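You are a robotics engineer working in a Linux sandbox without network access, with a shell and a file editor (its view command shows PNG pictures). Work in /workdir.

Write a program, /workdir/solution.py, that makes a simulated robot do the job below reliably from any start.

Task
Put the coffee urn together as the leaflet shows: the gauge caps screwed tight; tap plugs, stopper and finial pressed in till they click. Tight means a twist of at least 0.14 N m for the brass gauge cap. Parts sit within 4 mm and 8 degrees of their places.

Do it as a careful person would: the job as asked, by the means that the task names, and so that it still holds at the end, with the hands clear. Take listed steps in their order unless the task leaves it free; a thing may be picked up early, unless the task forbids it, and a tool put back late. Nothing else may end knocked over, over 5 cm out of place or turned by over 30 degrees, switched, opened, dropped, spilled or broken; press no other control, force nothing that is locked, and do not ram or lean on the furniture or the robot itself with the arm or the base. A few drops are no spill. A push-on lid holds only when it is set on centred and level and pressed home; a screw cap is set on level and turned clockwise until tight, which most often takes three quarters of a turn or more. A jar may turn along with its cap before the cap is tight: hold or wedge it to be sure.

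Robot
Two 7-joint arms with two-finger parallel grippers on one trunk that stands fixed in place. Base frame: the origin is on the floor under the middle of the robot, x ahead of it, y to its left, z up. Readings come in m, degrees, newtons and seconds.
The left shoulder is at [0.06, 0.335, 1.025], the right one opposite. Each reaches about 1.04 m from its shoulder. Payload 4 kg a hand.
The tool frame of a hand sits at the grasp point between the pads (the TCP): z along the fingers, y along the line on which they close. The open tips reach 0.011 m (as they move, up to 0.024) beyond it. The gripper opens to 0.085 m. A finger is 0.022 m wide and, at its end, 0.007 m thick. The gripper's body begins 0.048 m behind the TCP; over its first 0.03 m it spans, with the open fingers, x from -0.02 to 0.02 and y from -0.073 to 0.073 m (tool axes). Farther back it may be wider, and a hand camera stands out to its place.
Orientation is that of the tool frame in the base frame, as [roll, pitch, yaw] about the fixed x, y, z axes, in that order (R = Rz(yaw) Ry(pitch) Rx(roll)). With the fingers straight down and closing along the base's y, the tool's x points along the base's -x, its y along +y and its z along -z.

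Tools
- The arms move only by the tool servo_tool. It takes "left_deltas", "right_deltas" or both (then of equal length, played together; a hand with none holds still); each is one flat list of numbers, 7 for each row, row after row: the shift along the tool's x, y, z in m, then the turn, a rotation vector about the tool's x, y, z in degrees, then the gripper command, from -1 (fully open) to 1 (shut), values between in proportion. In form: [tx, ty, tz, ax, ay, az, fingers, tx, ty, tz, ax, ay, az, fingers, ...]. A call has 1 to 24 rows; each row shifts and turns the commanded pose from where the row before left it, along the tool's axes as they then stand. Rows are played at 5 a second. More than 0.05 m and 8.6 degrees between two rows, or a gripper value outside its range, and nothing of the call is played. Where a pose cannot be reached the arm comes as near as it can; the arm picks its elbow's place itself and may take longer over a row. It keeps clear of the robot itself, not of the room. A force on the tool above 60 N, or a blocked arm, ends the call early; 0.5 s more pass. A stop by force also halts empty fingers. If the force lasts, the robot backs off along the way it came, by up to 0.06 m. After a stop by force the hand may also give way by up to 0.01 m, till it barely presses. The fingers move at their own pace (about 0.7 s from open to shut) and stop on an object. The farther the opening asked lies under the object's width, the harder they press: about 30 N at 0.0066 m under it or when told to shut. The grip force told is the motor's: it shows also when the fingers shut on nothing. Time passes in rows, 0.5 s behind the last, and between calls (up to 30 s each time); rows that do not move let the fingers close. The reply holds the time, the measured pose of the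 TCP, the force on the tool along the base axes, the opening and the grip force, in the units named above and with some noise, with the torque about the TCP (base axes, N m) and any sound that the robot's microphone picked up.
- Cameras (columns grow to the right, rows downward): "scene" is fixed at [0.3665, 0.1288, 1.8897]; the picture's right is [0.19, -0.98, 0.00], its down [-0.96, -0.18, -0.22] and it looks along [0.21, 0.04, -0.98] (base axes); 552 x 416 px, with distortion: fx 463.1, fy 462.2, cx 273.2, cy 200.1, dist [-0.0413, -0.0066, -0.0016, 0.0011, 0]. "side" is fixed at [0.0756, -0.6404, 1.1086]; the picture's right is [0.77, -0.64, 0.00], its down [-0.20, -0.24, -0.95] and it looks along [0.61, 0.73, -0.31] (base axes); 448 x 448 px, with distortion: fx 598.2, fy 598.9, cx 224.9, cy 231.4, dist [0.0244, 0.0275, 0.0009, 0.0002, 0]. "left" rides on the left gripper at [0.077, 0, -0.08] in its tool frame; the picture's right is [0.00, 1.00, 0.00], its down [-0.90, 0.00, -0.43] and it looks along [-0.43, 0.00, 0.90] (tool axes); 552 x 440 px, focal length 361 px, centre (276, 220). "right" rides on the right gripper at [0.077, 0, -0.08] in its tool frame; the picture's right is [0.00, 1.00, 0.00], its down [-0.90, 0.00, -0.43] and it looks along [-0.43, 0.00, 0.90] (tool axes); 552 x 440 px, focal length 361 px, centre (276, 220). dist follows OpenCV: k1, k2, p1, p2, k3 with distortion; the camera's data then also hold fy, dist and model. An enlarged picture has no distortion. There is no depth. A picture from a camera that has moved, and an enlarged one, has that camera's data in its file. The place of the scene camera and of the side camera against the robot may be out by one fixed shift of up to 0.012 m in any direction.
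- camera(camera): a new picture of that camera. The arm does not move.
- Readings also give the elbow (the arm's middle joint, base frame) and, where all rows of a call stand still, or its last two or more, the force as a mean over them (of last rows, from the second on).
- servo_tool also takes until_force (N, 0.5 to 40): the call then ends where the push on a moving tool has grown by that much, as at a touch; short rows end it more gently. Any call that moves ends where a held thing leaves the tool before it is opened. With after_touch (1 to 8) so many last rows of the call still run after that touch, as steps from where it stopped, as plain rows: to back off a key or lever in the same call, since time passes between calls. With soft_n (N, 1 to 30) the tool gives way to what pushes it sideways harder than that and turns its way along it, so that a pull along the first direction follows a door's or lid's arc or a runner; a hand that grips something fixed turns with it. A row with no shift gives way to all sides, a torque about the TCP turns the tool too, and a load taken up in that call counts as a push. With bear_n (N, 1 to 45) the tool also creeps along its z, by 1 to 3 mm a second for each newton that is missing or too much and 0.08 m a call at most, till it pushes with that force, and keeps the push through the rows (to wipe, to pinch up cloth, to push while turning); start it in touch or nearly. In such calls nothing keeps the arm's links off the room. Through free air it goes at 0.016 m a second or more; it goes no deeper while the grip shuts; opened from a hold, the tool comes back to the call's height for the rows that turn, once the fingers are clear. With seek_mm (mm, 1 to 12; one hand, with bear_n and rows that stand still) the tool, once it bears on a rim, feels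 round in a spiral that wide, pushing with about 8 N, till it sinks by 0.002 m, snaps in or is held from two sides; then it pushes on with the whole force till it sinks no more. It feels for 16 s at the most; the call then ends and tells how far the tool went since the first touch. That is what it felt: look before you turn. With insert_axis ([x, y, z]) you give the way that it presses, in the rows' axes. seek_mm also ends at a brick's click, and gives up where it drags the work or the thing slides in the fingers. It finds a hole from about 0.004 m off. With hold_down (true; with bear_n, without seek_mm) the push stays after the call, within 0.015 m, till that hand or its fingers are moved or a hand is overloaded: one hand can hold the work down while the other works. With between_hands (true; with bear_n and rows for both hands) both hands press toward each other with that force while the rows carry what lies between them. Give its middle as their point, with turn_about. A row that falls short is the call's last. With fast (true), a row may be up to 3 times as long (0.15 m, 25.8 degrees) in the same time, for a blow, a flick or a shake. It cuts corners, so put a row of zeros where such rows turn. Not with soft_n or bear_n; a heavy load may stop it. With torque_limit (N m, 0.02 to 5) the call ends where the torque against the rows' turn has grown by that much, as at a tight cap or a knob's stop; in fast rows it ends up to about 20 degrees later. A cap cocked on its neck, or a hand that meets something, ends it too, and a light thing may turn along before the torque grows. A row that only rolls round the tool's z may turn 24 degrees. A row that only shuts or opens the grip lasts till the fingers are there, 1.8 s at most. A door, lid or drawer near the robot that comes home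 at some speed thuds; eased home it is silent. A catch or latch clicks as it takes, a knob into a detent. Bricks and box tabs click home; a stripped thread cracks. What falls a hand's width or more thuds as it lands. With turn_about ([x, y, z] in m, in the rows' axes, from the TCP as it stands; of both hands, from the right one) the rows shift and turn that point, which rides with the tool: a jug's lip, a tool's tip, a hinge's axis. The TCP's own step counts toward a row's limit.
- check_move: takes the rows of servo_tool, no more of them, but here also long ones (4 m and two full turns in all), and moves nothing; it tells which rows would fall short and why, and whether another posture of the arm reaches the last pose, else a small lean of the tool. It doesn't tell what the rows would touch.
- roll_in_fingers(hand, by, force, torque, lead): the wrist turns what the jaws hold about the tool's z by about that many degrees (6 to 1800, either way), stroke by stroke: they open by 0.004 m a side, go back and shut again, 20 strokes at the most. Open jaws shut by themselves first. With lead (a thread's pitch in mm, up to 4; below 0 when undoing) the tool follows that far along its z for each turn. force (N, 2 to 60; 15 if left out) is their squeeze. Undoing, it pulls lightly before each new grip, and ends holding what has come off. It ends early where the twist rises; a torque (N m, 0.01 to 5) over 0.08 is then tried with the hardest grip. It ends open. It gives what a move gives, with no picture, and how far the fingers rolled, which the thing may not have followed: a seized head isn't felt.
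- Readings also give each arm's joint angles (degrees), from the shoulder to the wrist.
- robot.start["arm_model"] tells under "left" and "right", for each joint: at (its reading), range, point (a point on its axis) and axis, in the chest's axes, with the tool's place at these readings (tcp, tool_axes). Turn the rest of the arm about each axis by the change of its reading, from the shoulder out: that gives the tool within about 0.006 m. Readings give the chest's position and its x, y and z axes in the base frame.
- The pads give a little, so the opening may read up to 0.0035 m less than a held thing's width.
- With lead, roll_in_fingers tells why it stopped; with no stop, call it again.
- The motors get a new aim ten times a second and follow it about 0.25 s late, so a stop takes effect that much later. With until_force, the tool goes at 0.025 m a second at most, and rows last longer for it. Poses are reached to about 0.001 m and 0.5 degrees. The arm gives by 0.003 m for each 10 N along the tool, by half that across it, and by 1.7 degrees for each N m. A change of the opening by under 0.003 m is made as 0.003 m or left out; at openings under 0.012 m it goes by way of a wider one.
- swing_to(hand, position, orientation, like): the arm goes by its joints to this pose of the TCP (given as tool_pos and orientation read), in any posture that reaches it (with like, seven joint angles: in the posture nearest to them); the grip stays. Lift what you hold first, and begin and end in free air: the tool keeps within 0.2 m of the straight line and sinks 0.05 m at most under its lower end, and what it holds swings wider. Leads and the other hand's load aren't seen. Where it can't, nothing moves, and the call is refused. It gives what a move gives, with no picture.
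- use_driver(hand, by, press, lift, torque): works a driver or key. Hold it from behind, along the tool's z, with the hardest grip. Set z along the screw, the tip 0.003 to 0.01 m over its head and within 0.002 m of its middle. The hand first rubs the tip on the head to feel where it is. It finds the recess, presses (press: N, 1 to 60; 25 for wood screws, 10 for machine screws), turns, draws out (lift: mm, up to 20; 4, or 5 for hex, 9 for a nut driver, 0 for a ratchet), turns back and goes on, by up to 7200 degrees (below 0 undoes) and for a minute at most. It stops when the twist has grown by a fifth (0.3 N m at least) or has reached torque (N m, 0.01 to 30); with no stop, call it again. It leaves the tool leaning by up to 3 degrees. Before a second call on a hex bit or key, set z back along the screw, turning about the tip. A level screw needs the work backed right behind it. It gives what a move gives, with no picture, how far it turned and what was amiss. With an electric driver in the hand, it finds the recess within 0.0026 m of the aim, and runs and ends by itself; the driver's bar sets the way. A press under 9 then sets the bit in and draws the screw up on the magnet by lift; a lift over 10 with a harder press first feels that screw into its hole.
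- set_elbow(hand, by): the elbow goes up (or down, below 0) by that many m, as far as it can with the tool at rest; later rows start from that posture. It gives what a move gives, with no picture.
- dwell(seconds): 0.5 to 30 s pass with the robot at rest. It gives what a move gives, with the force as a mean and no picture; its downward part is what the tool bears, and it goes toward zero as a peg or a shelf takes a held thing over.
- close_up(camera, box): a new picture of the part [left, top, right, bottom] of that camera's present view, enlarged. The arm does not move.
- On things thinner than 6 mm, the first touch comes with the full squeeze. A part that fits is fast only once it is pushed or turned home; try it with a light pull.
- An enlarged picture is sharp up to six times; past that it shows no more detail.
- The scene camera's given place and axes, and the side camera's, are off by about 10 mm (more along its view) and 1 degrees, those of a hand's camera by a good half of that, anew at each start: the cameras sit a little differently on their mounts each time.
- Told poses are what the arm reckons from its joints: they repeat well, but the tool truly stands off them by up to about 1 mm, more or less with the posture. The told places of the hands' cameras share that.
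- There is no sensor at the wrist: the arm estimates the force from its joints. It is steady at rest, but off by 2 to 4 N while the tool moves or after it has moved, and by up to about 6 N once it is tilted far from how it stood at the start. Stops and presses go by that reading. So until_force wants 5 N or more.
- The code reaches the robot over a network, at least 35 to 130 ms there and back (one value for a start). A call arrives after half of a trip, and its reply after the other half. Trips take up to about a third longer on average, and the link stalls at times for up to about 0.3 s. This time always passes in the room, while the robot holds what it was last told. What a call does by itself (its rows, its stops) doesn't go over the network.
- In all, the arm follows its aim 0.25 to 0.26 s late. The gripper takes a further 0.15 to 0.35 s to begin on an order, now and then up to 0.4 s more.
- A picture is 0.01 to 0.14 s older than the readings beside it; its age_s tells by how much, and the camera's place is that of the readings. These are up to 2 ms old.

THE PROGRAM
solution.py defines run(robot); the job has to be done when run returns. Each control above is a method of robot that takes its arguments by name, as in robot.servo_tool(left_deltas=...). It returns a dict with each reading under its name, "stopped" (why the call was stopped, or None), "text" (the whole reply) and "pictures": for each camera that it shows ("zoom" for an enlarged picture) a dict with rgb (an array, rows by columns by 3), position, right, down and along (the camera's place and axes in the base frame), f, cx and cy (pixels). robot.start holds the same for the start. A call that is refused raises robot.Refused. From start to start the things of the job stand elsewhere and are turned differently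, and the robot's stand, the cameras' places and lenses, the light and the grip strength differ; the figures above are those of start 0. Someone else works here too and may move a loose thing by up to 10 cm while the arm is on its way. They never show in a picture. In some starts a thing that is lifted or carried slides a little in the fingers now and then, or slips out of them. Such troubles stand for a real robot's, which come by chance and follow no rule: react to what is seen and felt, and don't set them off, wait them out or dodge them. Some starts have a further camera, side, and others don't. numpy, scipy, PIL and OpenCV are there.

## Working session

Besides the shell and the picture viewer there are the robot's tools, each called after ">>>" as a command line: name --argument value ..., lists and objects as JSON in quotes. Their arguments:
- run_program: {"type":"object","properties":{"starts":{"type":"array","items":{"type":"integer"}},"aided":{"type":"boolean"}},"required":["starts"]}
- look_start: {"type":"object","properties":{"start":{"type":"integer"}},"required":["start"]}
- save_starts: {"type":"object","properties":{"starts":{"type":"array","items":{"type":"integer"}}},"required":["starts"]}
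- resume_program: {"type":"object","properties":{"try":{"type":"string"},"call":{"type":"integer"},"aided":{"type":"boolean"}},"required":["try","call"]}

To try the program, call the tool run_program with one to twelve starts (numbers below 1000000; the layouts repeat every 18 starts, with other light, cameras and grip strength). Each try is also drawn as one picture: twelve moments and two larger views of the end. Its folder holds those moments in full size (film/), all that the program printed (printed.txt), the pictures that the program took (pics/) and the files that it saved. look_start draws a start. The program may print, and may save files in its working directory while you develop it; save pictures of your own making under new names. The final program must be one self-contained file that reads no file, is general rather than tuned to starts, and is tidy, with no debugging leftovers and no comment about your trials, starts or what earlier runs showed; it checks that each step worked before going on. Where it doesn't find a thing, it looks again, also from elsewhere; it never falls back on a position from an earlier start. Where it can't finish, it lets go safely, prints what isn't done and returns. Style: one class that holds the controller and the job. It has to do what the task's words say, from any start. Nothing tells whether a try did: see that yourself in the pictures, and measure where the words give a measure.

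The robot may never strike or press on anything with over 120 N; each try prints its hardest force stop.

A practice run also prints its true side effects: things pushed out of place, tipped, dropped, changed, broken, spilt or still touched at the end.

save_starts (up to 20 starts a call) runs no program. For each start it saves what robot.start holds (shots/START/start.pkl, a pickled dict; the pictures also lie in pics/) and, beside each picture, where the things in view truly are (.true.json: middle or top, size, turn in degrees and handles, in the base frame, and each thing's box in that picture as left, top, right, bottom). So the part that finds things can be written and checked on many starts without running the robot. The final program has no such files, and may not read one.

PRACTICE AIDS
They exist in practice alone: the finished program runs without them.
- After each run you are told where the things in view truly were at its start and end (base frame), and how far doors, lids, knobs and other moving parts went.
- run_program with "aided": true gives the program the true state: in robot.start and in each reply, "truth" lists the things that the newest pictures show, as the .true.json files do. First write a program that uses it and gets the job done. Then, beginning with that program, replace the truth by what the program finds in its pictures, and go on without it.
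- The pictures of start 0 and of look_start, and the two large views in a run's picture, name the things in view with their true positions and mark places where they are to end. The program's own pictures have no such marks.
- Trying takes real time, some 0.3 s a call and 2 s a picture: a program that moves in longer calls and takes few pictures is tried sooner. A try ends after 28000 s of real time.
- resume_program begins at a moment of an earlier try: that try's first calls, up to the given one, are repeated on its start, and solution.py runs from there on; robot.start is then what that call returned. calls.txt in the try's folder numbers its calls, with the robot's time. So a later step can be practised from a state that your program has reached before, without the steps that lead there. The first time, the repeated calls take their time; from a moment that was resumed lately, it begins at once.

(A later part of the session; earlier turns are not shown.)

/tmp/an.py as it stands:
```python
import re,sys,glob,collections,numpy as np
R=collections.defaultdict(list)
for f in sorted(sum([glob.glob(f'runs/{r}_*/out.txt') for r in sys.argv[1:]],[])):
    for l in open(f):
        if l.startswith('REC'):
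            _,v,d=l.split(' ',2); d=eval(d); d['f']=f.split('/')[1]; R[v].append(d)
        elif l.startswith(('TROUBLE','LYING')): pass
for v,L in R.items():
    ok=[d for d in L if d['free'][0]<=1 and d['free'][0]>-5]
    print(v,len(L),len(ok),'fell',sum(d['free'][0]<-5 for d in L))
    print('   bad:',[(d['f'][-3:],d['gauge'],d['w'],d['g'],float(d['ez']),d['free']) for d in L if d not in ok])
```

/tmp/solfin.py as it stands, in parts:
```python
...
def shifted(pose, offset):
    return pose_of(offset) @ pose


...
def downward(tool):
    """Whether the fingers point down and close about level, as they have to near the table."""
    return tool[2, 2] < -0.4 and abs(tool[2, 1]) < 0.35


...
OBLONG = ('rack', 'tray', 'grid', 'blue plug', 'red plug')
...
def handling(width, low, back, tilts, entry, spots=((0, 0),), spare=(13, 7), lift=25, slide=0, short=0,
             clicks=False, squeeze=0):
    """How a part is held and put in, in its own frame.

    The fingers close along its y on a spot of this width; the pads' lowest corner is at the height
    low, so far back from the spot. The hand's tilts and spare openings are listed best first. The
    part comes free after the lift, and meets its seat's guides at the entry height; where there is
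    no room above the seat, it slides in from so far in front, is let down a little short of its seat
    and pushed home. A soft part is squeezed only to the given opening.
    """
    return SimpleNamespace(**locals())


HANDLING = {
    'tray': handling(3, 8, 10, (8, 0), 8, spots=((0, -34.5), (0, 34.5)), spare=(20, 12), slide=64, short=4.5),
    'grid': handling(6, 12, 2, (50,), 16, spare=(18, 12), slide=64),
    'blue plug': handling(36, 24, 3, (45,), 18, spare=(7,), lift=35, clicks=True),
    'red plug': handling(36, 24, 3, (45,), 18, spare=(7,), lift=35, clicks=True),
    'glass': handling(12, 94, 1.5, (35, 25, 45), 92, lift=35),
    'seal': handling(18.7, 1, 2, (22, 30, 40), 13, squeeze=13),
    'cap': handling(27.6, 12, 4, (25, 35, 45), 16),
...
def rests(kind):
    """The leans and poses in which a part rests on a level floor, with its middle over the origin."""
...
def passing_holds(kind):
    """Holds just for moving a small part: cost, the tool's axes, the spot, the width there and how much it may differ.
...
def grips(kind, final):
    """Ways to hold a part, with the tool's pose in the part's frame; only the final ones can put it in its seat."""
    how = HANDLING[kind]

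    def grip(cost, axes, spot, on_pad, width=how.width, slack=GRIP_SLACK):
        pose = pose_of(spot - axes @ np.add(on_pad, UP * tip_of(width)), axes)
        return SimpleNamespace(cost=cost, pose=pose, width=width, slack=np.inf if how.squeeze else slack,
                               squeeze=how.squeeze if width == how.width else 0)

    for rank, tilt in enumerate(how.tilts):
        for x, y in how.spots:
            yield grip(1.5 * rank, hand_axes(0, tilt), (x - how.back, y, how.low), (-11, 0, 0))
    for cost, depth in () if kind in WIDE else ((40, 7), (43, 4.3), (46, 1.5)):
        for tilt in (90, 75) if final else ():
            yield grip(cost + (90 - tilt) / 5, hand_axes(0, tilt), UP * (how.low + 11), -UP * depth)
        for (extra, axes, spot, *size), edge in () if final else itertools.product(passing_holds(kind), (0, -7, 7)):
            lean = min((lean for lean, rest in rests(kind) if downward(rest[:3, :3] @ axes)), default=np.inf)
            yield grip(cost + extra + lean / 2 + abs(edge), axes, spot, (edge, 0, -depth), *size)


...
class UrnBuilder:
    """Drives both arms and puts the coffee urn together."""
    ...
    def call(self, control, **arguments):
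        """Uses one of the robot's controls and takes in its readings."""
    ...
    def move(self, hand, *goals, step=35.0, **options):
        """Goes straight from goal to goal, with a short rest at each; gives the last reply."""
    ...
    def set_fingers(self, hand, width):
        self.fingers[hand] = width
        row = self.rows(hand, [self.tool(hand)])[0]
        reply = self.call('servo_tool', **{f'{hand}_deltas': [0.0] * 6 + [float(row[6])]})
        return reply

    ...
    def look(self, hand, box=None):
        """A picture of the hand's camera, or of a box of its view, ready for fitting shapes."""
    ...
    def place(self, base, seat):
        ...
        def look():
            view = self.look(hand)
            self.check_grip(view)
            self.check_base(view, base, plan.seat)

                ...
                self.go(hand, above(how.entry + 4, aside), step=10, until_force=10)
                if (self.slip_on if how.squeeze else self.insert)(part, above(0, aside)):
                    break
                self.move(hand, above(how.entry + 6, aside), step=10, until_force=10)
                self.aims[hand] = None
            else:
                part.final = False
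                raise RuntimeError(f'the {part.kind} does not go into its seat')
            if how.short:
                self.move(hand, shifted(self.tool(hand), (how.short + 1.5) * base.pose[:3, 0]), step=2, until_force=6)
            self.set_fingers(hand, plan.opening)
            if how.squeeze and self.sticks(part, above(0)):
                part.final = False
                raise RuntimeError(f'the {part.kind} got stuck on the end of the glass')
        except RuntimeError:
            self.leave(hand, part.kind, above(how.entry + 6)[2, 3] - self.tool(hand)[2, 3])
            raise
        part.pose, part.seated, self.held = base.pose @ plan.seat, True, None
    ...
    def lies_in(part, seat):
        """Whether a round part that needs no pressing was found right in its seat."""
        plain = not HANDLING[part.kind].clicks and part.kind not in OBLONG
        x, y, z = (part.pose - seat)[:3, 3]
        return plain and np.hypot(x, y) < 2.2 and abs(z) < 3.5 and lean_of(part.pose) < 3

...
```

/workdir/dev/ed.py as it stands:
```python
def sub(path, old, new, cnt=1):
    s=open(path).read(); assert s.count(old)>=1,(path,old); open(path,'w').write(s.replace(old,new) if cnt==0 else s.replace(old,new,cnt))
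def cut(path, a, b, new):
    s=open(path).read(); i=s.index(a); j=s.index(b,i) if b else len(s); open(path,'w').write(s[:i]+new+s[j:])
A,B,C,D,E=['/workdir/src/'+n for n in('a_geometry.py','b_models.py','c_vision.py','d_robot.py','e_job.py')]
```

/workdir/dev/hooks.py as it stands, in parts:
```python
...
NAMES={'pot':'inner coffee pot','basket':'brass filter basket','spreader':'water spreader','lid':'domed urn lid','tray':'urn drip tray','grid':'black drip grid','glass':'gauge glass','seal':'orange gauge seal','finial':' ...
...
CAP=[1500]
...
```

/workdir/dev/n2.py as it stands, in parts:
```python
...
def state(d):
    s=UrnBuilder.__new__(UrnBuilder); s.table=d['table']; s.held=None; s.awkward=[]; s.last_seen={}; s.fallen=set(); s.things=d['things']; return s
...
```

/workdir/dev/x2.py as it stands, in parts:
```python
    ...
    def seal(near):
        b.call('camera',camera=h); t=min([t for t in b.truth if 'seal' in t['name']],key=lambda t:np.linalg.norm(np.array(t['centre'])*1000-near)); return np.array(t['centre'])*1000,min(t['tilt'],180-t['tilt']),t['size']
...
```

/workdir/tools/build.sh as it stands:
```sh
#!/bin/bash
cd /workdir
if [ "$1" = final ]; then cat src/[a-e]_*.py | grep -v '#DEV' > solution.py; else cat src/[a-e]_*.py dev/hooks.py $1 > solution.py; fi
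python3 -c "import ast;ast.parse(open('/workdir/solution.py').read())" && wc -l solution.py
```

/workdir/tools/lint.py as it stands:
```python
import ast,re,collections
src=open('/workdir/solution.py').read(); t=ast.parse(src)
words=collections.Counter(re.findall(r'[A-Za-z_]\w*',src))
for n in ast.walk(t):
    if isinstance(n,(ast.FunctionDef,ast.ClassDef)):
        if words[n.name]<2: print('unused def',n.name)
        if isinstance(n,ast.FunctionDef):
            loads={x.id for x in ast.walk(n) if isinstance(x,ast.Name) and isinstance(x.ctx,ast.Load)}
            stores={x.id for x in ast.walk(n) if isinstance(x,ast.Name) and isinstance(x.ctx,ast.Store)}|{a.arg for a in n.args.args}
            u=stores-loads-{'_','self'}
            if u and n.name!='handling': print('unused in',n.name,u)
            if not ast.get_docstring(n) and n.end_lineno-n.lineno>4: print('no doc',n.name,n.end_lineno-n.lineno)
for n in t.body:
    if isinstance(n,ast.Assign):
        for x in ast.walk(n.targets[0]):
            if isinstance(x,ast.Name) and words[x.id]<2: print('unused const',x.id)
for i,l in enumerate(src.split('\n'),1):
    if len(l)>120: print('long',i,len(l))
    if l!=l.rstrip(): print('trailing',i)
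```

>>> run_program --starts '[200,134,122,159,128,179,132,125]' --aided true

```text
start 200: the program ran to its end; ended at 968 s after 699 calls; force stops 0; side effects: urn seal0 is still touched; picture: runs/082_start200/film.png
truly, at the start (base frame, m): inner coffee pot middle [0.77, 0.292, 0.78], turned -79.0 degrees; brass filter basket middle [0.727, 0.444, 0.75], turned -88.0 degrees; water spreader middle [0.555, 0.441, 0.733], turned -91.0 degrees; domed urn lid middle [0.877, -0.22, 0.765], turned -84.0 degrees; urn drip tray middle [0.545, 0.302, 0.73], turned -88.0 degrees; black drip grid middle [0.646, 0.277, 0.734], turned -91.0 degrees; gauge glass middle [0.637, -0.046, 0.777], turned -85.0 degrees; orange gauge seal middle [0.564, -0.053, 0.724], turned -100.0 degrees; gauge glass middle [0.641, -0.093, 0.777], turned -85.0 degrees; orange gauge seal middle [0.504, -0.082, 0.724], turned -85.0 degrees; brass finial middle [0.714, -0.048, 0.738], turned -71.0 degrees; brass gauge cap middle [0.534, -0.146, 0.734], turned -122.0 degrees; blue tap plug middle [0.645, -0.143, 0.748], turned -85.0 degrees; brass gauge cap middle [0.518, -0.198, 0.734], turned -104.0 degrees; red tap plug middle [0.65, -0.199, 0.748], turned -85.0 degrees; black filler stopper middle [0.572, -0.203, 0.734], turned -105.0 degrees
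truly, at the end (base frame, m): inner coffee pot middle [0.77, 0.292, 0.78], turned -79.0 degrees; brass filter basket middle [0.727, 0.444, 0.75], turned -88.0 degrees; water spreader middle [0.555, 0.441, 0.733], turned -91.0 degrees; domed urn lid middle [0.877, -0.22, 0.765], turned -84.0 degrees; urn drip tray middle [0.545, 0.302, 0.73], turned -88.0 degrees; black drip grid middle [0.646, 0.277, 0.734], turned -91.0 degrees; gauge glass middle [0.623, 0.069, 0.875], turned -90.0 degrees; orange gauge seal middle [0.624, 0.071, 0.938], turned -122.0 degrees; gauge glass middle [0.623, 0.149, 0.875], turned -68.0 degrees; orange gauge seal middle [0.58, 0.066, 0.83], turned -115.0 degrees; brass finial middle [0.714, -0.048, 0.738], turned -71.0 degrees; brass gauge cap middle [0.534, -0.146, 0.734], turned -122.0 degrees; blue tap plug middle [0.645, -0.143, 0.748], turned -85.0 degrees; brass gauge cap middle [0.518, -0.198, 0.734], turned -104.0 degrees; red tap plug middle [0.65, -0.199, 0.748], turned -85.0 degrees; black filler stopper middle [0.572, -0.203, 0.734], turned -105.0 degrees
.
.
.
.
.
.
.
.
.
Traceback (most recent call last):
KeyboardInterrupt: time cap
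spent {'servo_tool': (460, 573), 'swing_to': (3, 4), 'check_move': (75, 20), 'camera': (122, 68), 'close_up': (20, 15), 'dwell': (19, 8)} 851 cpu 78

start 134: the program ran to its end; ended at 376 s after 275 calls; force stops 0; side effects: none; picture: runs/082_start134/film.png
truly, at the start (base frame, m): inner coffee pot middle [0.823, 0.293, 0.78], turned -86.0 degrees; brass filter basket middle [0.755, 0.476, 0.75], turned -88.0 degrees; water spreader middle [0.562, 0.452, 0.733], turned -114.0 degrees; domed urn lid middle [0.835, -0.16, 0.765], turned -78.0 degrees; urn drip tray middle [0.546, 0.305, 0.73], turned -85.0 degrees; black drip grid middle [0.693, 0.281, 0.734], turned -101.0 degrees; gauge glass middle [0.626, -0.119, 0.777], turned -87.0 degrees; orange gauge seal middle [0.51, -0.063, 0.724], turned -103.0 degrees; gauge glass middle [0.629, -0.166, 0.777], turned -87.0 degrees; orange gauge seal middle [0.596, -0.05, 0.724], turned -78.0 degrees; brass finial middle [0.726, -0.046, 0.738], turned -88.0 degrees; brass gauge cap middle [0.673, -0.045, 0.734], turned -116.0 degrees; blue tap plug middle [0.631, -0.216, 0.748], turned -87.0 degrees; brass gauge cap middle [0.534, -0.138, 0.734], turned -62.0 degrees; red tap plug middle [0.635, -0.272, 0.748], turned -87.0 degrees; black filler stopper middle [0.519, -0.238, 0.734], turned -110.0 degrees
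truly, at the end (base frame, m): inner coffee pot middle [0.823, 0.293, 0.78], turned -86.0 degrees; brass filter basket middle [0.755, 0.476, 0.75], turned -88.0 degrees; water spreader middle [0.562, 0.452, 0.733], turned -114.0 degrees; domed urn lid middle [0.835, -0.16, 0.765], turned -78.0 degrees; urn drip tray middle [0.546, 0.305, 0.73], turned -85.0 degrees; black drip grid middle [0.693, 0.281, 0.734], turned -101.0 degrees; gauge glass middle [0.624, 0.07, 0.875], turned -70.0 degrees; orange gauge seal middle [0.583, 0.158, 0.728], turned -167.0 degrees; gauge glass middle [0.623, 0.15, 0.875], turned -67.0 degrees; orange gauge seal middle [0.624, 0.144, 0.926], turned -86.0 degrees; brass finial middle [0.726, -0.046, 0.738], turned -88.0 degrees; brass gauge cap middle [0.673, -0.045, 0.734], turned -116.0 degrees; blue tap plug middle [0.632, -0.216, 0.748], turned -87.0 degrees; brass gauge cap middle [0.534, -0.138, 0.734], turned -62.0 degrees; red tap plug middle [0.635, -0.272, 0.748], turned -87.0 degrees; black filler stopper middle [0.519, -0.238, 0.734], turned -110.0 degrees
.
.
.
.
.
.
.
.
.
.
The coffee urn is put together.
spent {'servo_tool': (158, 157), 'swing_to': (5, 7), 'check_move': (34, 11), 'camera': (54, 26), 'close_up': (19, 14), 'dwell': (5, 2)} 351 cpu 53

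start 122: the program ran to its end; ended at 977 s after 715 calls; force stops 0; side effects: urn seal1 is still touched; picture: runs/082_start122/film.png
truly, at the start (base frame, m): inner coffee pot middle [0.762, 0.295, 0.78], turned -90.0 degrees; brass filter basket middle [0.752, 0.499, 0.75], turned -68.0 degrees; water spreader middle [0.549, 0.443, 0.733], turned -76.0 degrees; domed urn lid middle [0.891, -0.103, 0.765], turned -94.0 degrees; urn drip tray middle [0.542, 0.287, 0.73], turned -83.0 degrees; black drip grid middle [0.637, 0.289, 0.734], turned -90.0 degrees; gauge glass middle [0.643, -0.128, 0.777], turned -89.0 degrees; orange gauge seal middle [0.527, -0.039, 0.724], turned -84.0 degrees; gauge glass middle [0.644, -0.175, 0.777], turned -89.0 degrees; orange gauge seal middle [0.621, -0.056, 0.724], turned -87.0 degrees; brass finial middle [0.722, -0.106, 0.738], turned -95.0 degrees; brass gauge cap middle [0.587, -0.164, 0.734], turned -102.0 degrees; blue tap plug middle [0.644, -0.225, 0.748], turned -89.0 degrees; brass gauge cap middle [0.563, -0.223, 0.734], turned -106.0 degrees; red tap plug middle [0.645, -0.281, 0.748], turned -89.0 degrees; black filler stopper middle [0.525, -0.293, 0.734], turned -124.0 degrees
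truly, at the end (base frame, m): inner coffee pot middle [0.762, 0.295, 0.78], turned -90.0 degrees; brass filter basket middle [0.752, 0.499, 0.75], turned -68.0 degrees; water spreader middle [0.549, 0.443, 0.733], turned -76.0 degrees; domed urn lid middle [0.891, -0.103, 0.765], turned -94.0 degrees; urn drip tray middle [0.542, 0.287, 0.73], turned -83.0 degrees; black drip grid middle [0.637, 0.289, 0.734], turned -90.0 degrees; gauge glass middle [0.623, 0.07, 0.876], turned -95.0 degrees; orange gauge seal middle [0.56, -0.089, 0.724], turned -84.0 degrees; gauge glass middle [0.623, 0.15, 0.875], turned -58.0 degrees; orange gauge seal middle [0.623, 0.07, 0.93], turned 144.0 degrees; brass finial middle [0.722, -0.106, 0.738], turned -95.0 degrees; brass gauge cap middle [0.587, -0.164, 0.734], turned -102.0 degrees; blue tap plug middle [0.644, -0.225, 0.748], turned -89.0 degrees; brass gauge cap middle [0.563, -0.223, 0.734], turned -106.0 degrees; red tap plug middle [0.645, -0.281, 0.748], turned -89.0 degrees; black filler stopper middle [0.525, -0.293, 0.734], turned -124.0 degrees
.
.
.
.
.
.
.
.
.
Traceback (most recent call last):
KeyboardInterrupt: time cap
spent {'servo_tool': (467, 552), 'swing_to': (3, 4), 'check_move': (79, 25), 'camera': (127, 77), 'close_up': (20, 15), 'dwell': (19, 8)} 851 cpu 86

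start 159: the program ran to its end; ended at 1025 s after 694 calls; force stops 0; side effects: urn seal1 is still touched; picture: runs/082_start159/film.png
truly, at the start (base frame, m): inner coffee pot middle [0.762, 0.296, 0.78], turned -89.0 degrees; brass filter basket middle [0.718, 0.487, 0.75], turned -88.0 degrees; water spreader middle [0.587, 0.495, 0.733], turned -108.0 degrees; domed urn lid middle [0.851, -0.157, 0.765], turned -94.0 degrees; urn drip tray middle [0.534, 0.289, 0.73], turned -89.0 degrees; black drip grid middle [0.631, 0.282, 0.734], turned -95.0 degrees; gauge glass middle [0.652, -0.136, 0.777], turned -91.0 degrees; orange gauge seal middle [0.559, -0.052, 0.724], turned -97.0 degrees; gauge glass middle [0.652, -0.183, 0.777], turned -91.0 degrees; orange gauge seal middle [0.508, -0.052, 0.724], turned -81.0 degrees; brass finial middle [0.726, -0.089, 0.738], turned -55.0 degrees; brass gauge cap middle [0.608, -0.061, 0.734], turned -73.0 degrees; blue tap plug middle [0.651, -0.233, 0.748], turned -91.0 degrees; brass gauge cap middle [0.589, -0.175, 0.734], turned -110.0 degrees; red tap plug middle [0.65, -0.289, 0.748], turned -91.0 degrees; black filler stopper middle [0.521, -0.273, 0.734], turned -113.0 degrees
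truly, at the end (base frame, m): inner coffee pot middle [0.762, 0.296, 0.78], turned -89.0 degrees; brass filter basket middle [0.718, 0.487, 0.75], turned -88.0 degrees; water spreader middle [0.587, 0.495, 0.733], turned -108.0 degrees; domed urn lid middle [0.851, -0.157, 0.765], turned -94.0 degrees; urn drip tray middle [0.534, 0.289, 0.73], turned -89.0 degrees; black drip grid middle [0.631, 0.282, 0.734], turned -95.0 degrees; gauge glass middle [0.623, 0.069, 0.875], turned -61.0 degrees; orange gauge seal middle [0.562, -0.11, 0.724], turned -115.0 degrees; gauge glass middle [0.624, 0.149, 0.875], turned -60.0 degrees; orange gauge seal middle [0.58, -0.25, 0.765], turned -45.0 degrees; brass finial middle [0.726, -0.089, 0.738], turned -55.0 degrees; brass gauge cap middle [0.608, -0.061, 0.734], turned -73.0 degrees; blue tap plug middle [0.651, -0.233, 0.748], turned -91.0 degrees; brass gauge cap middle [0.589, -0.175, 0.734], turned -110.0 degrees; red tap plug middle [0.65, -0.289, 0.748], turned -91.0 degrees; black filler stopper middle [0.521, -0.273, 0.734], turned -113.0 degrees
.
.
.
.
.
.
.
.
.
Traceback (most recent call last):
KeyboardInterrupt: time cap
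spent {'servo_tool': (460, 566), 'swing_to': (3, 6), 'check_move': (75, 23), 'camera': (120, 73), 'close_up': (17, 13), 'dwell': (19, 10)} 852 cpu 78

start 128: the program ran to its end; ended at 1006 s after 686 calls; force stops 0; side effects: urn seal1 is still touched; picture: runs/082_start128/film.png
truly, at the start (base frame, m): inner coffee pot middle [0.77, 0.292, 0.78], turned -79.0 degrees; brass filter basket middle [0.727, 0.445, 0.75], turned -88.0 degrees; water spreader middle [0.555, 0.441, 0.733], turned -91.0 degrees; domed urn lid middle [0.877, -0.219, 0.765], turned -84.0 degrees; urn drip tray middle [0.544, 0.302, 0.73], turned -88.0 degrees; black drip grid middle [0.646, 0.277, 0.734], turned -91.0 degrees; gauge glass middle [0.637, -0.046, 0.777], turned -85.0 degrees; orange gauge seal middle [0.564, -0.053, 0.724], turned -100.0 degrees; gauge glass middle [0.641, -0.093, 0.777], turned -85.0 degrees; orange gauge seal middle [0.504, -0.082, 0.724], turned -85.0 degrees; brass finial middle [0.714, -0.047, 0.738], turned -71.0 degrees; brass gauge cap middle [0.534, -0.146, 0.734], turned -122.0 degrees; blue tap plug middle [0.645, -0.143, 0.748], turned -85.0 degrees; brass gauge cap middle [0.518, -0.198, 0.734], turned -104.0 degrees; red tap plug middle [0.65, -0.198, 0.748], turned -85.0 degrees; black filler stopper middle [0.572, -0.202, 0.734], turned -105.0 degrees
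truly, at the end (base frame, m): inner coffee pot middle [0.77, 0.292, 0.78], turned -79.0 degrees; brass filter basket middle [0.727, 0.445, 0.75], turned -88.0 degrees; water spreader middle [0.555, 0.441, 0.733], turned -91.0 degrees; domed urn lid middle [0.877, -0.219, 0.765], turned -84.0 degrees; urn drip tray middle [0.544, 0.302, 0.73], turned -88.0 degrees; black drip grid middle [0.646, 0.277, 0.734], turned -91.0 degrees; gauge glass middle [0.623, 0.07, 0.875], turned -60.0 degrees; orange gauge seal middle [0.601, -0.27, 0.724], turned -135.0 degrees; gauge glass middle [0.623, 0.15, 0.875], turned -60.0 degrees; orange gauge seal middle [0.623, 0.071, 0.937], turned -97.0 degrees; brass finial middle [0.714, -0.047, 0.738], turned -71.0 degrees; brass gauge cap middle [0.534, -0.146, 0.734], turned -122.0 degrees; blue tap plug middle [0.645, -0.143, 0.748], turned -85.0 degrees; brass gauge cap middle [0.518, -0.198, 0.734], turned -104.0 degrees; red tap plug middle [0.65, -0.198, 0.748], turned -85.0 degrees; black filler stopper middle [0.572, -0.202, 0.734], turned -105.0 degrees
.
.
.
.
.
.
.
.
.
Traceback (most recent call last):
KeyboardInterrupt: time cap
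spent {'servo_tool': (449, 565), 'swing_to': (3, 6), 'check_move': (76, 23), 'camera': (122, 73), 'close_up': (18, 14), 'dwell': (18, 8)} 850 cpu 80

start 179: the program ran to its end; ended at 546 s after 395 calls; force stops 0; side effects: none; picture: runs/082_start179/film.png
truly, at the start (base frame, m): inner coffee pot middle [0.778, 0.317, 0.78], turned -91.0 degrees; brass filter basket middle [0.716, 0.493, 0.75], turned -61.0 degrees; water spreader middle [0.554, 0.478, 0.733], turned -76.0 degrees; domed urn lid middle [0.843, -0.197, 0.765], turned -110.0 degrees; urn drip tray middle [0.542, 0.325, 0.73], turned -88.0 degrees; black drip grid middle [0.643, 0.31, 0.734], turned -90.0 degrees; gauge glass middle [0.644, -0.06, 0.777], turned -89.0 degrees; orange gauge seal middle [0.596, -0.133, 0.724], turned -88.0 degrees; gauge glass middle [0.645, -0.107, 0.777], turned -89.0 degrees; orange gauge seal middle [0.583, -0.041, 0.724], turned -83.0 degrees; brass finial middle [0.707, -0.066, 0.738], turned -97.0 degrees; brass gauge cap middle [0.551, -0.138, 0.734], turned -97.0 degrees; blue tap plug middle [0.646, -0.157, 0.748], turned -89.0 degrees; brass gauge cap middle [0.561, -0.2, 0.734], turned -113.0 degrees; red tap plug middle [0.647, -0.213, 0.748], turned -89.0 degrees; black filler stopper middle [0.661, -0.293, 0.734], turned -103.0 degrees
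truly, at the end (base frame, m): inner coffee pot middle [0.778, 0.317, 0.78], turned -91.0 degrees; brass filter basket middle [0.716, 0.493, 0.75], turned -61.0 degrees; water spreader middle [0.554, 0.478, 0.733], turned -76.0 degrees; domed urn lid middle [0.843, -0.197, 0.765], turned -110.0 degrees; urn drip tray middle [0.542, 0.325, 0.73], turned -88.0 degrees; black drip grid middle [0.643, 0.31, 0.734], turned -90.0 degrees; gauge glass middle [0.623, 0.07, 0.875], turned -109.0 degrees; orange gauge seal middle [0.563, -0.054, 0.729], turned -137.0 degrees; gauge glass middle [0.623, 0.149, 0.875], turned -61.0 degrees; orange gauge seal middle [0.623, 0.07, 0.919], turned -108.0 degrees; brass finial middle [0.707, -0.066, 0.738], turned -97.0 degrees; brass gauge cap middle [0.551, -0.138, 0.734], turned -97.0 degrees; blue tap plug middle [0.646, -0.157, 0.748], turned -89.0 degrees; brass gauge cap middle [0.561, -0.2, 0.734], turned -113.0 degrees; red tap plug middle [0.647, -0.213, 0.748], turned -89.0 degrees; black filler stopper middle [0.661, -0.293, 0.734], turned -103.0 degrees
.
.
.
.
.
.
.
.
.
.
The coffee urn is put together.
spent {'servo_tool': (244, 246), 'swing_to': (5, 7), 'check_move': (46, 13), 'camera': (74, 37), 'close_up': (17, 13), 'dwell': (9, 3)} 465 cpu 61

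start 132: the program ran to its end; ended at 836 s after 602 calls; force stops 0; side effects: none; picture: runs/082_start132/film.png
truly, at the start (base frame, m): inner coffee pot middle [0.763, 0.29, 0.78], turned -84.0 degrees; brass filter basket middle [0.767, 0.482, 0.75], turned -89.0 degrees; water spreader middle [0.569, 0.508, 0.733], turned -118.0 degrees; domed urn lid middle [0.859, -0.139, 0.765], turned -94.0 degrees; urn drip tray middle [0.542, 0.329, 0.73], turned -91.0 degrees; black drip grid middle [0.642, 0.287, 0.734], turned -86.0 degrees; gauge glass middle [0.621, -0.125, 0.777], turned -84.0 degrees; orange gauge seal middle [0.552, -0.045, 0.724], turned -95.0 degrees; gauge glass middle [0.625, -0.172, 0.777], turned -84.0 degrees; orange gauge seal middle [0.516, -0.041, 0.724], turned -92.0 degrees; brass finial middle [0.619, -0.045, 0.738], turned -61.0 degrees; brass gauge cap middle [0.509, -0.095, 0.734], turned -92.0 degrees; blue tap plug middle [0.63, -0.222, 0.748], turned -84.0 degrees; brass gauge cap middle [0.561, -0.214, 0.734], turned -92.0 degrees; red tap plug middle [0.636, -0.278, 0.748], turned -84.0 degrees; black filler stopper middle [0.565, -0.311, 0.734], turned -89.0 degrees
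truly, at the end (base frame, m): inner coffee pot middle [0.763, 0.29, 0.78], turned -84.0 degrees; brass filter basket middle [0.767, 0.482, 0.75], turned -89.0 degrees; water spreader middle [0.569, 0.508, 0.733], turned -118.0 degrees; domed urn lid middle [0.859, -0.139, 0.765], turned -94.0 degrees; urn drip tray middle [0.542, 0.329, 0.73], turned -91.0 degrees; black drip grid middle [0.642, 0.287, 0.734], turned -86.0 degrees; gauge glass middle [0.623, 0.15, 0.875], turned -66.0 degrees; orange gauge seal middle [0.62, 0.076, 0.925], turned 87.0 degrees; gauge glass middle [0.623, 0.07, 0.875], turned -61.0 degrees; orange gauge seal middle [0.534, -0.07, 0.729], turned -142.0 degrees; brass finial middle [0.619, -0.045, 0.738], turned -61.0 degrees; brass gauge cap middle [0.509, -0.095, 0.734], turned -92.0 degrees; blue tap plug middle [0.63, -0.222, 0.748], turned -84.0 degrees; brass gauge cap middle [0.561, -0.214, 0.734], turned -92.0 degrees; red tap plug middle [0.636, -0.278, 0.748], turned -84.0 degrees; black filler stopper middle [0.565, -0.311, 0.734], turned -89.0 degrees
.
.
.
.
.
.
.
.
.
.
The coffee urn is put together.
spent {'servo_tool': (389, 461), 'swing_to': (5, 6), 'check_move': (65, 19), 'camera': (108, 56), 'close_up': (18, 13), 'dwell': (17, 8)} 718 cpu 76

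start 125: the program ran to its end; ended at 653 s after 489 calls; force stops 0; side effects: none; picture: runs/082_start125/film.png
truly, at the start (base frame, m): inner coffee pot middle [0.778, 0.317, 0.78], turned -91.0 degrees; brass filter basket middle [0.716, 0.493, 0.75], turned -61.0 degrees; water spreader middle [0.554, 0.478, 0.733], turned -76.0 degrees; domed urn lid middle [0.843, -0.197, 0.765], turned -110.0 degrees; urn drip tray middle [0.542, 0.325, 0.73], turned -88.0 degrees; black drip grid middle [0.643, 0.31, 0.734], turned -90.0 degrees; gauge glass middle [0.644, -0.06, 0.777], turned -89.0 degrees; orange gauge seal middle [0.596, -0.133, 0.724], turned -88.0 degrees; gauge glass middle [0.645, -0.107, 0.777], turned -89.0 degrees; orange gauge seal middle [0.583, -0.041, 0.724], turned -83.0 degrees; brass finial middle [0.707, -0.066, 0.738], turned -97.0 degrees; brass gauge cap middle [0.551, -0.138, 0.734], turned -97.0 degrees; blue tap plug middle [0.646, -0.157, 0.748], turned -89.0 degrees; brass gauge cap middle [0.561, -0.2, 0.734], turned -113.0 degrees; red tap plug middle [0.647, -0.213, 0.748], turned -89.0 degrees; black filler stopper middle [0.661, -0.293, 0.734], turned -103.0 degrees
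truly, at the end (base frame, m): inner coffee pot middle [0.778, 0.317, 0.78], turned -91.0 degrees; brass filter basket middle [0.716, 0.493, 0.75], turned -61.0 degrees; water spreader middle [0.554, 0.478, 0.733], turned -76.0 degrees; domed urn lid middle [0.843, -0.197, 0.765], turned -110.0 degrees; urn drip tray middle [0.542, 0.325, 0.73], turned -88.0 degrees; black drip grid middle [0.643, 0.31, 0.734], turned -90.0 degrees; gauge glass middle [0.622, 0.07, 0.875], turned -90.0 degrees; orange gauge seal middle [0.623, 0.07, 0.925], turned -30.0 degrees; gauge glass middle [0.623, 0.15, 0.875], turned -61.0 degrees; orange gauge seal middle [0.623, 0.149, 0.927], turned -152.0 degrees; brass finial middle [0.707, -0.066, 0.738], turned -97.0 degrees; brass gauge cap middle [0.551, -0.138, 0.734], turned -97.0 degrees; blue tap plug middle [0.646, -0.157, 0.748], turned -89.0 degrees; brass gauge cap middle [0.561, -0.2, 0.734], turned -113.0 degrees; red tap plug middle [0.647, -0.213, 0.748], turned -89.0 degrees; black filler stopper middle [0.661, -0.293, 0.734], turned -103.0 degrees
.
.
.
.
.
.
.
.
.
.
The coffee urn is put together.
spent {'servo_tool': (310, 314), 'swing_to': (5, 5), 'check_move': (54, 14), 'camera': (88, 42), 'close_up': (20, 15), 'dwell': (12, 4)} 548 cpu 68
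```

```bash
cd /workdir; python3 /tmp/an.py 082 | grep -v bad; grep -E "^REC|TROUBLE|LYING" runs/082_*/out.txt | grep -v "'free': (0, 0)" | sed -e "s/'err.*'ez'/ez/" -e 's/np.float64//' -e 's/runs.082_start//' -e 's/.out.txt//' -e "s/'//g" -e 's/, back.*//' | cut -c1-170
```

```text
b2 60 49 fell 0
b5 56 44 fell 0
122:REC b2 {gauge: 1, ez: -0.1, w: 16.8, g: 1.9, held: (11, 10), free: (8, 19), off: [-1, 2], end: (7, 18), stuck: True, kept: (True, 25, 15)
122:REC b5 {gauge: 1, ez: -0.1, w: 16.8, g: 1.9, held: (11, 10), free: (7, 19), off: [-1, 0], end: (7, 19), stuck: True, kept: (True, 24, 12)
125:REC b2 {gauge: 0, ez: 5.5, w: 18.0, g: 7.8, held: (4, 8), free: (4, 7), off: [-1, 0], end: (4, 6), stuck: True, kept: (True, 22, 6)
125:REC b5 {gauge: 0, ez: -0.3, w: 18.7, g: 6.2, held: (8, 1), free: (5, 11), off: [-1, 2], end: (5, 11), stuck: False}
125:REC b2 {gauge: 1, ez: 6.8, w: 18.0, g: 7.4, held: (6, 16), free: (6, 15), off: [0, -1], end: (6, 15), stuck: True, kept: (True, 25, 15)
125:REC b5 {gauge: 0, ez: 8.4, w: 17.6, g: 2.0, held: (8, 26), free: (8, 25), off: [-1, 0], end: (8, 25), stuck: False}
125:TROUBLE the seal has slipped out of the fingers
125:TROUBLE the seal has slipped out of the fingers
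128:REC b5 {gauge: 1, ez: 0.4, w: 17.2, g: 1.6, held: (11, 10), free: (8, 17), off: [0, 1], end: (8, 17), stuck: True, kept: (True, 26, 10)
128:REC b2 {gauge: 1, ez: -0.3, w: 18.2, g: 6.6, held: (7, 13), free: (7, 13), off: [0, 0], end: (7, 13), stuck: True, kept: (True, 25, 13)
128:REC b5 {gauge: 1, ez: -0.1, w: 18.2, g: 4.6, held: (11, 1), free: (7, 13), off: [1, -1], end: (7, 14), stuck: True, kept: (True, 24, 8)
132:REC b5 {gauge: 0, ez: 2.7, w: 18.1, g: 4.4, held: (5, 9), free: (5, 8), off: [0, -1], end: (5, 8), stuck: True, kept: (True, 24, 8)
132:REC b5 {gauge: 1, ez: 1.4, w: 16.7, g: 1.6, held: (10, 21), free: (9, 25), off: [-1, 1], end: (8, 32), stuck: False}
132:TROUBLE the seal has slipped out of the fingers
132:REC b2 {gauge: 1, ez: 8.6, w: 17.3, g: 1.6, held: (8, 41), free: (8, 41), off: [-2, 2], end: (8, 45), stuck: True, kept: (False, 8, 48)
132:TROUBLE the seal has slipped out of the fingers
132:REC b5 {gauge: 1, ez: 5.7, w: 17.3, g: 3.0, held: (7, 59), free: (6, 71), off: [-4, 7], end: (6, 80), stuck: False}
132:TROUBLE the seal has slipped out of the fingers
134:REC b2 {gauge: 0, ez: 2.4, w: 17.9, g: 6.0, held: (8, 15), free: (8, 14), off: [0, 0], end: (8, 14), stuck: True, kept: (True, 26, 14)
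134:REC b5 {gauge: 0, ez: 5.9, w: 17.3, g: 2.6, held: (7, 52), free: (8, 52), off: [3, -3], end: (8, 52), stuck: False}
134:TROUBLE the seal has slipped out of the fingers
134:REC b2 {gauge: 0, ez: 6.3, w: 17.6, g: 1.3, held: (6, 64), free: (6, 67), off: [4, -5], end: (5, 82), stuck: True, kept: (False, 7, 53)
134:TROUBLE the seal has slipped out of the fingers
159:REC b2 {gauge: 0, ez: 0.5, w: 18.2, g: 5.1, held: (7, 13), free: (7, 13), off: [-1, 0], end: (7, 13), stuck: True, kept: (True, 24, 13)
159:REC b2 {gauge: 1, ez: 2.3, w: 18.9, g: 6.2, held: (8, 32), free: (8, 31), off: [1, 1], end: (9, 31), stuck: True, kept: (True, 27, 31)
159:REC b5 {gauge: 1, ez: 0.3, w: 17.9, g: 3.9, held: (8, 7), free: (7, 10), off: [0, 0], end: (7, 10), stuck: True, kept: (True, 24, 9)
179:REC b5 {gauge: 1, ez: 8.3, w: 18.3, g: 6.9, held: (7, 20), free: (7, 19), off: [0, -1], end: (7, 16), stuck: False}
179:TROUBLE the seal has slipped out of the fingers
179:TROUBLE the seal has slipped out of the fingers
200:REC b2 {gauge: 1, ez: 2.1, w: 17.9, g: 3.4, held: (8, 35), free: (9, 35), off: [1, 0], end: (9, 34), stuck: True, kept: (True, 27, 34)
200:REC b5 {gauge: 1, ez: 2.7, w: 17.9, g: 3.9, held: (6, 10), free: (6, 9), off: [-1, 0], end: (0, 0), stuck: True, kept: (False, 8, 40)
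200:TROUBLE the seal has slipped out of the fingers
200:REC b2 {gauge: 1, ez: 8.6, w: 18.9, g: 7.4, held: (8, 41), free: (8, 40), off: [2, 1], end: (8, 39), stuck: True, kept: (True, 26, 37)
```

```bash
cd /workdir; python3 - <<'E'
exec(open('/workdir/dev/ed.py').read())
sub(B,"'seal': handling(18.7, 1, 2, (22, 30, 40), 13, squeeze=13),","'seal': handling(18.7, 1, 2, (22, 30, 40), 13, short=-0.45, squeeze=13),")
sub(B,"""    part comes free after the lift, and meets its seat's guides at the entry height; where there is
    no room above the seat, it slides in from so far in front, is let down a little short of its seat
    and pushed home. A soft part is squeezed only to the given opening.""","""    part comes free after the lift, and meets its seat's guides at the entry height; where there is
    no room above the seat, it slides in from so far in front. It is let down so far short of its
    seat, and then pushed home. A soft part is squeezed only to the given opening.""")
sub(B,"""        for (extra, axes, spot, *size), edge in () if final else itertools.product(passing_holds(kind), (0, -7, 7)):
            lean = min((lean for lean, rest in rests(kind) if downward(rest[:3, :3] @ axes)), default=np.inf)
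            yield grip(cost + extra + lean / 2 + abs(edge), axes, spot, (edge, 0, -depth), *size)""","""        for (extra, axes, spot, *size), edge in () if final else itertools.product(passing_holds(kind), (0, -1, 1)):
            lean = min((lean for lean, rest in rests(kind) if downward(rest[:3, :3] @ axes)), default=np.inf)
            yield grip(cost + extra + lean / 2 + 7 * abs(edge), axes, spot, (7.5 * edge, 0, -depth), *size)""")
sub(E,"            if how.short:\n","            if how.short > 0:\n")
sub(E,'''        """Whether a round part that needs no pressing was found right in its seat."""
        plain = not HANDLING[part.kind].clicks and part.kind not in OBLONG''','''        """Whether a round part that needs no pressing and cannot jam was found right in its seat."""
        plain = not HANDLING[part.kind].clicks and part.kind not in (*OBLONG, 'seal')''')
E
tools/build.sh final; python3 tools/lint.py; cp solution.py /tmp/solfin.py; python3 - <<'E'
s=open('/tmp/gridmap.py').read()
import re
s=re.sub(r"jobs=\[.*","jobs=[(587,70,-1),(567,95,-1),(580,85,-1),(567,95,45)]",s)
open('/tmp/gridmap.py','w').write(s)
E
OMP_NUM_THREADS=1 timeout 300 python3 /tmp/gridmap.py
```

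```text
1913 solution.py
no doc pose_of 5
unused def run
no doc residuals 5
unused def __init__
no doc __init__ 14
unused in prepare {'_attempt'}
unused in withdraw {'_attempt'}
(587, 70, -1) rn59 35
(567, 95, -1) rn59 34
(580, 85, -1) rn59 34
(567, 95, 45) -- 38
```

```bash
cd /workdir; cp -r src /tmp/src_ctx15a; cat > /tmp/drop.py <<'E'

CAP[0]=1500
RNG=np.random.default_rng(int(time.time()*1000)%100000)
_slip0=UrnBuilder.slip_on
def _slip(self,seal,home):
    self.n=getattr(self,'n',0)+1
    if self.n==self.when:
        d=(-RNG.uniform(7,11),RNG.uniform(-5,5),13.5)
        self.move(seal.hand,shifted(home,d),step=3)
        self.set_fingers(seal.hand,26)
        self.call('dwell',seconds=2)
        self.look(seal.hand)
        print('DROPPED',self.state['t'],[(t['centre'],t['tilt']) for t in self.truth or [] if t['name']==NAMES['seal']],flush=True)
    return _slip0(self,seal,home)
UrnBuilder.slip_on=_slip
_as0=UrnBuilder.assemble
def _as(self,steps):
    self.when=int(RNG.integers(1,3))
    del steps[8:]
    try: _as0(self,steps)
    finally: print('.\n'*12)
UrnBuilder.assemble=_as
E
tools/build.sh /tmp/drop.py; cat tools/a.sh
```

```text
2013 solution.py
#!/bin/bash
# a.sh run-number : only the lines with anomalies
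cd /workdir; python3 tools/s.py $(ls runs | grep "^$1") | grep 'start\|!!\|<\|SEEK\|thud' | cut -c1-${W:-330}
```

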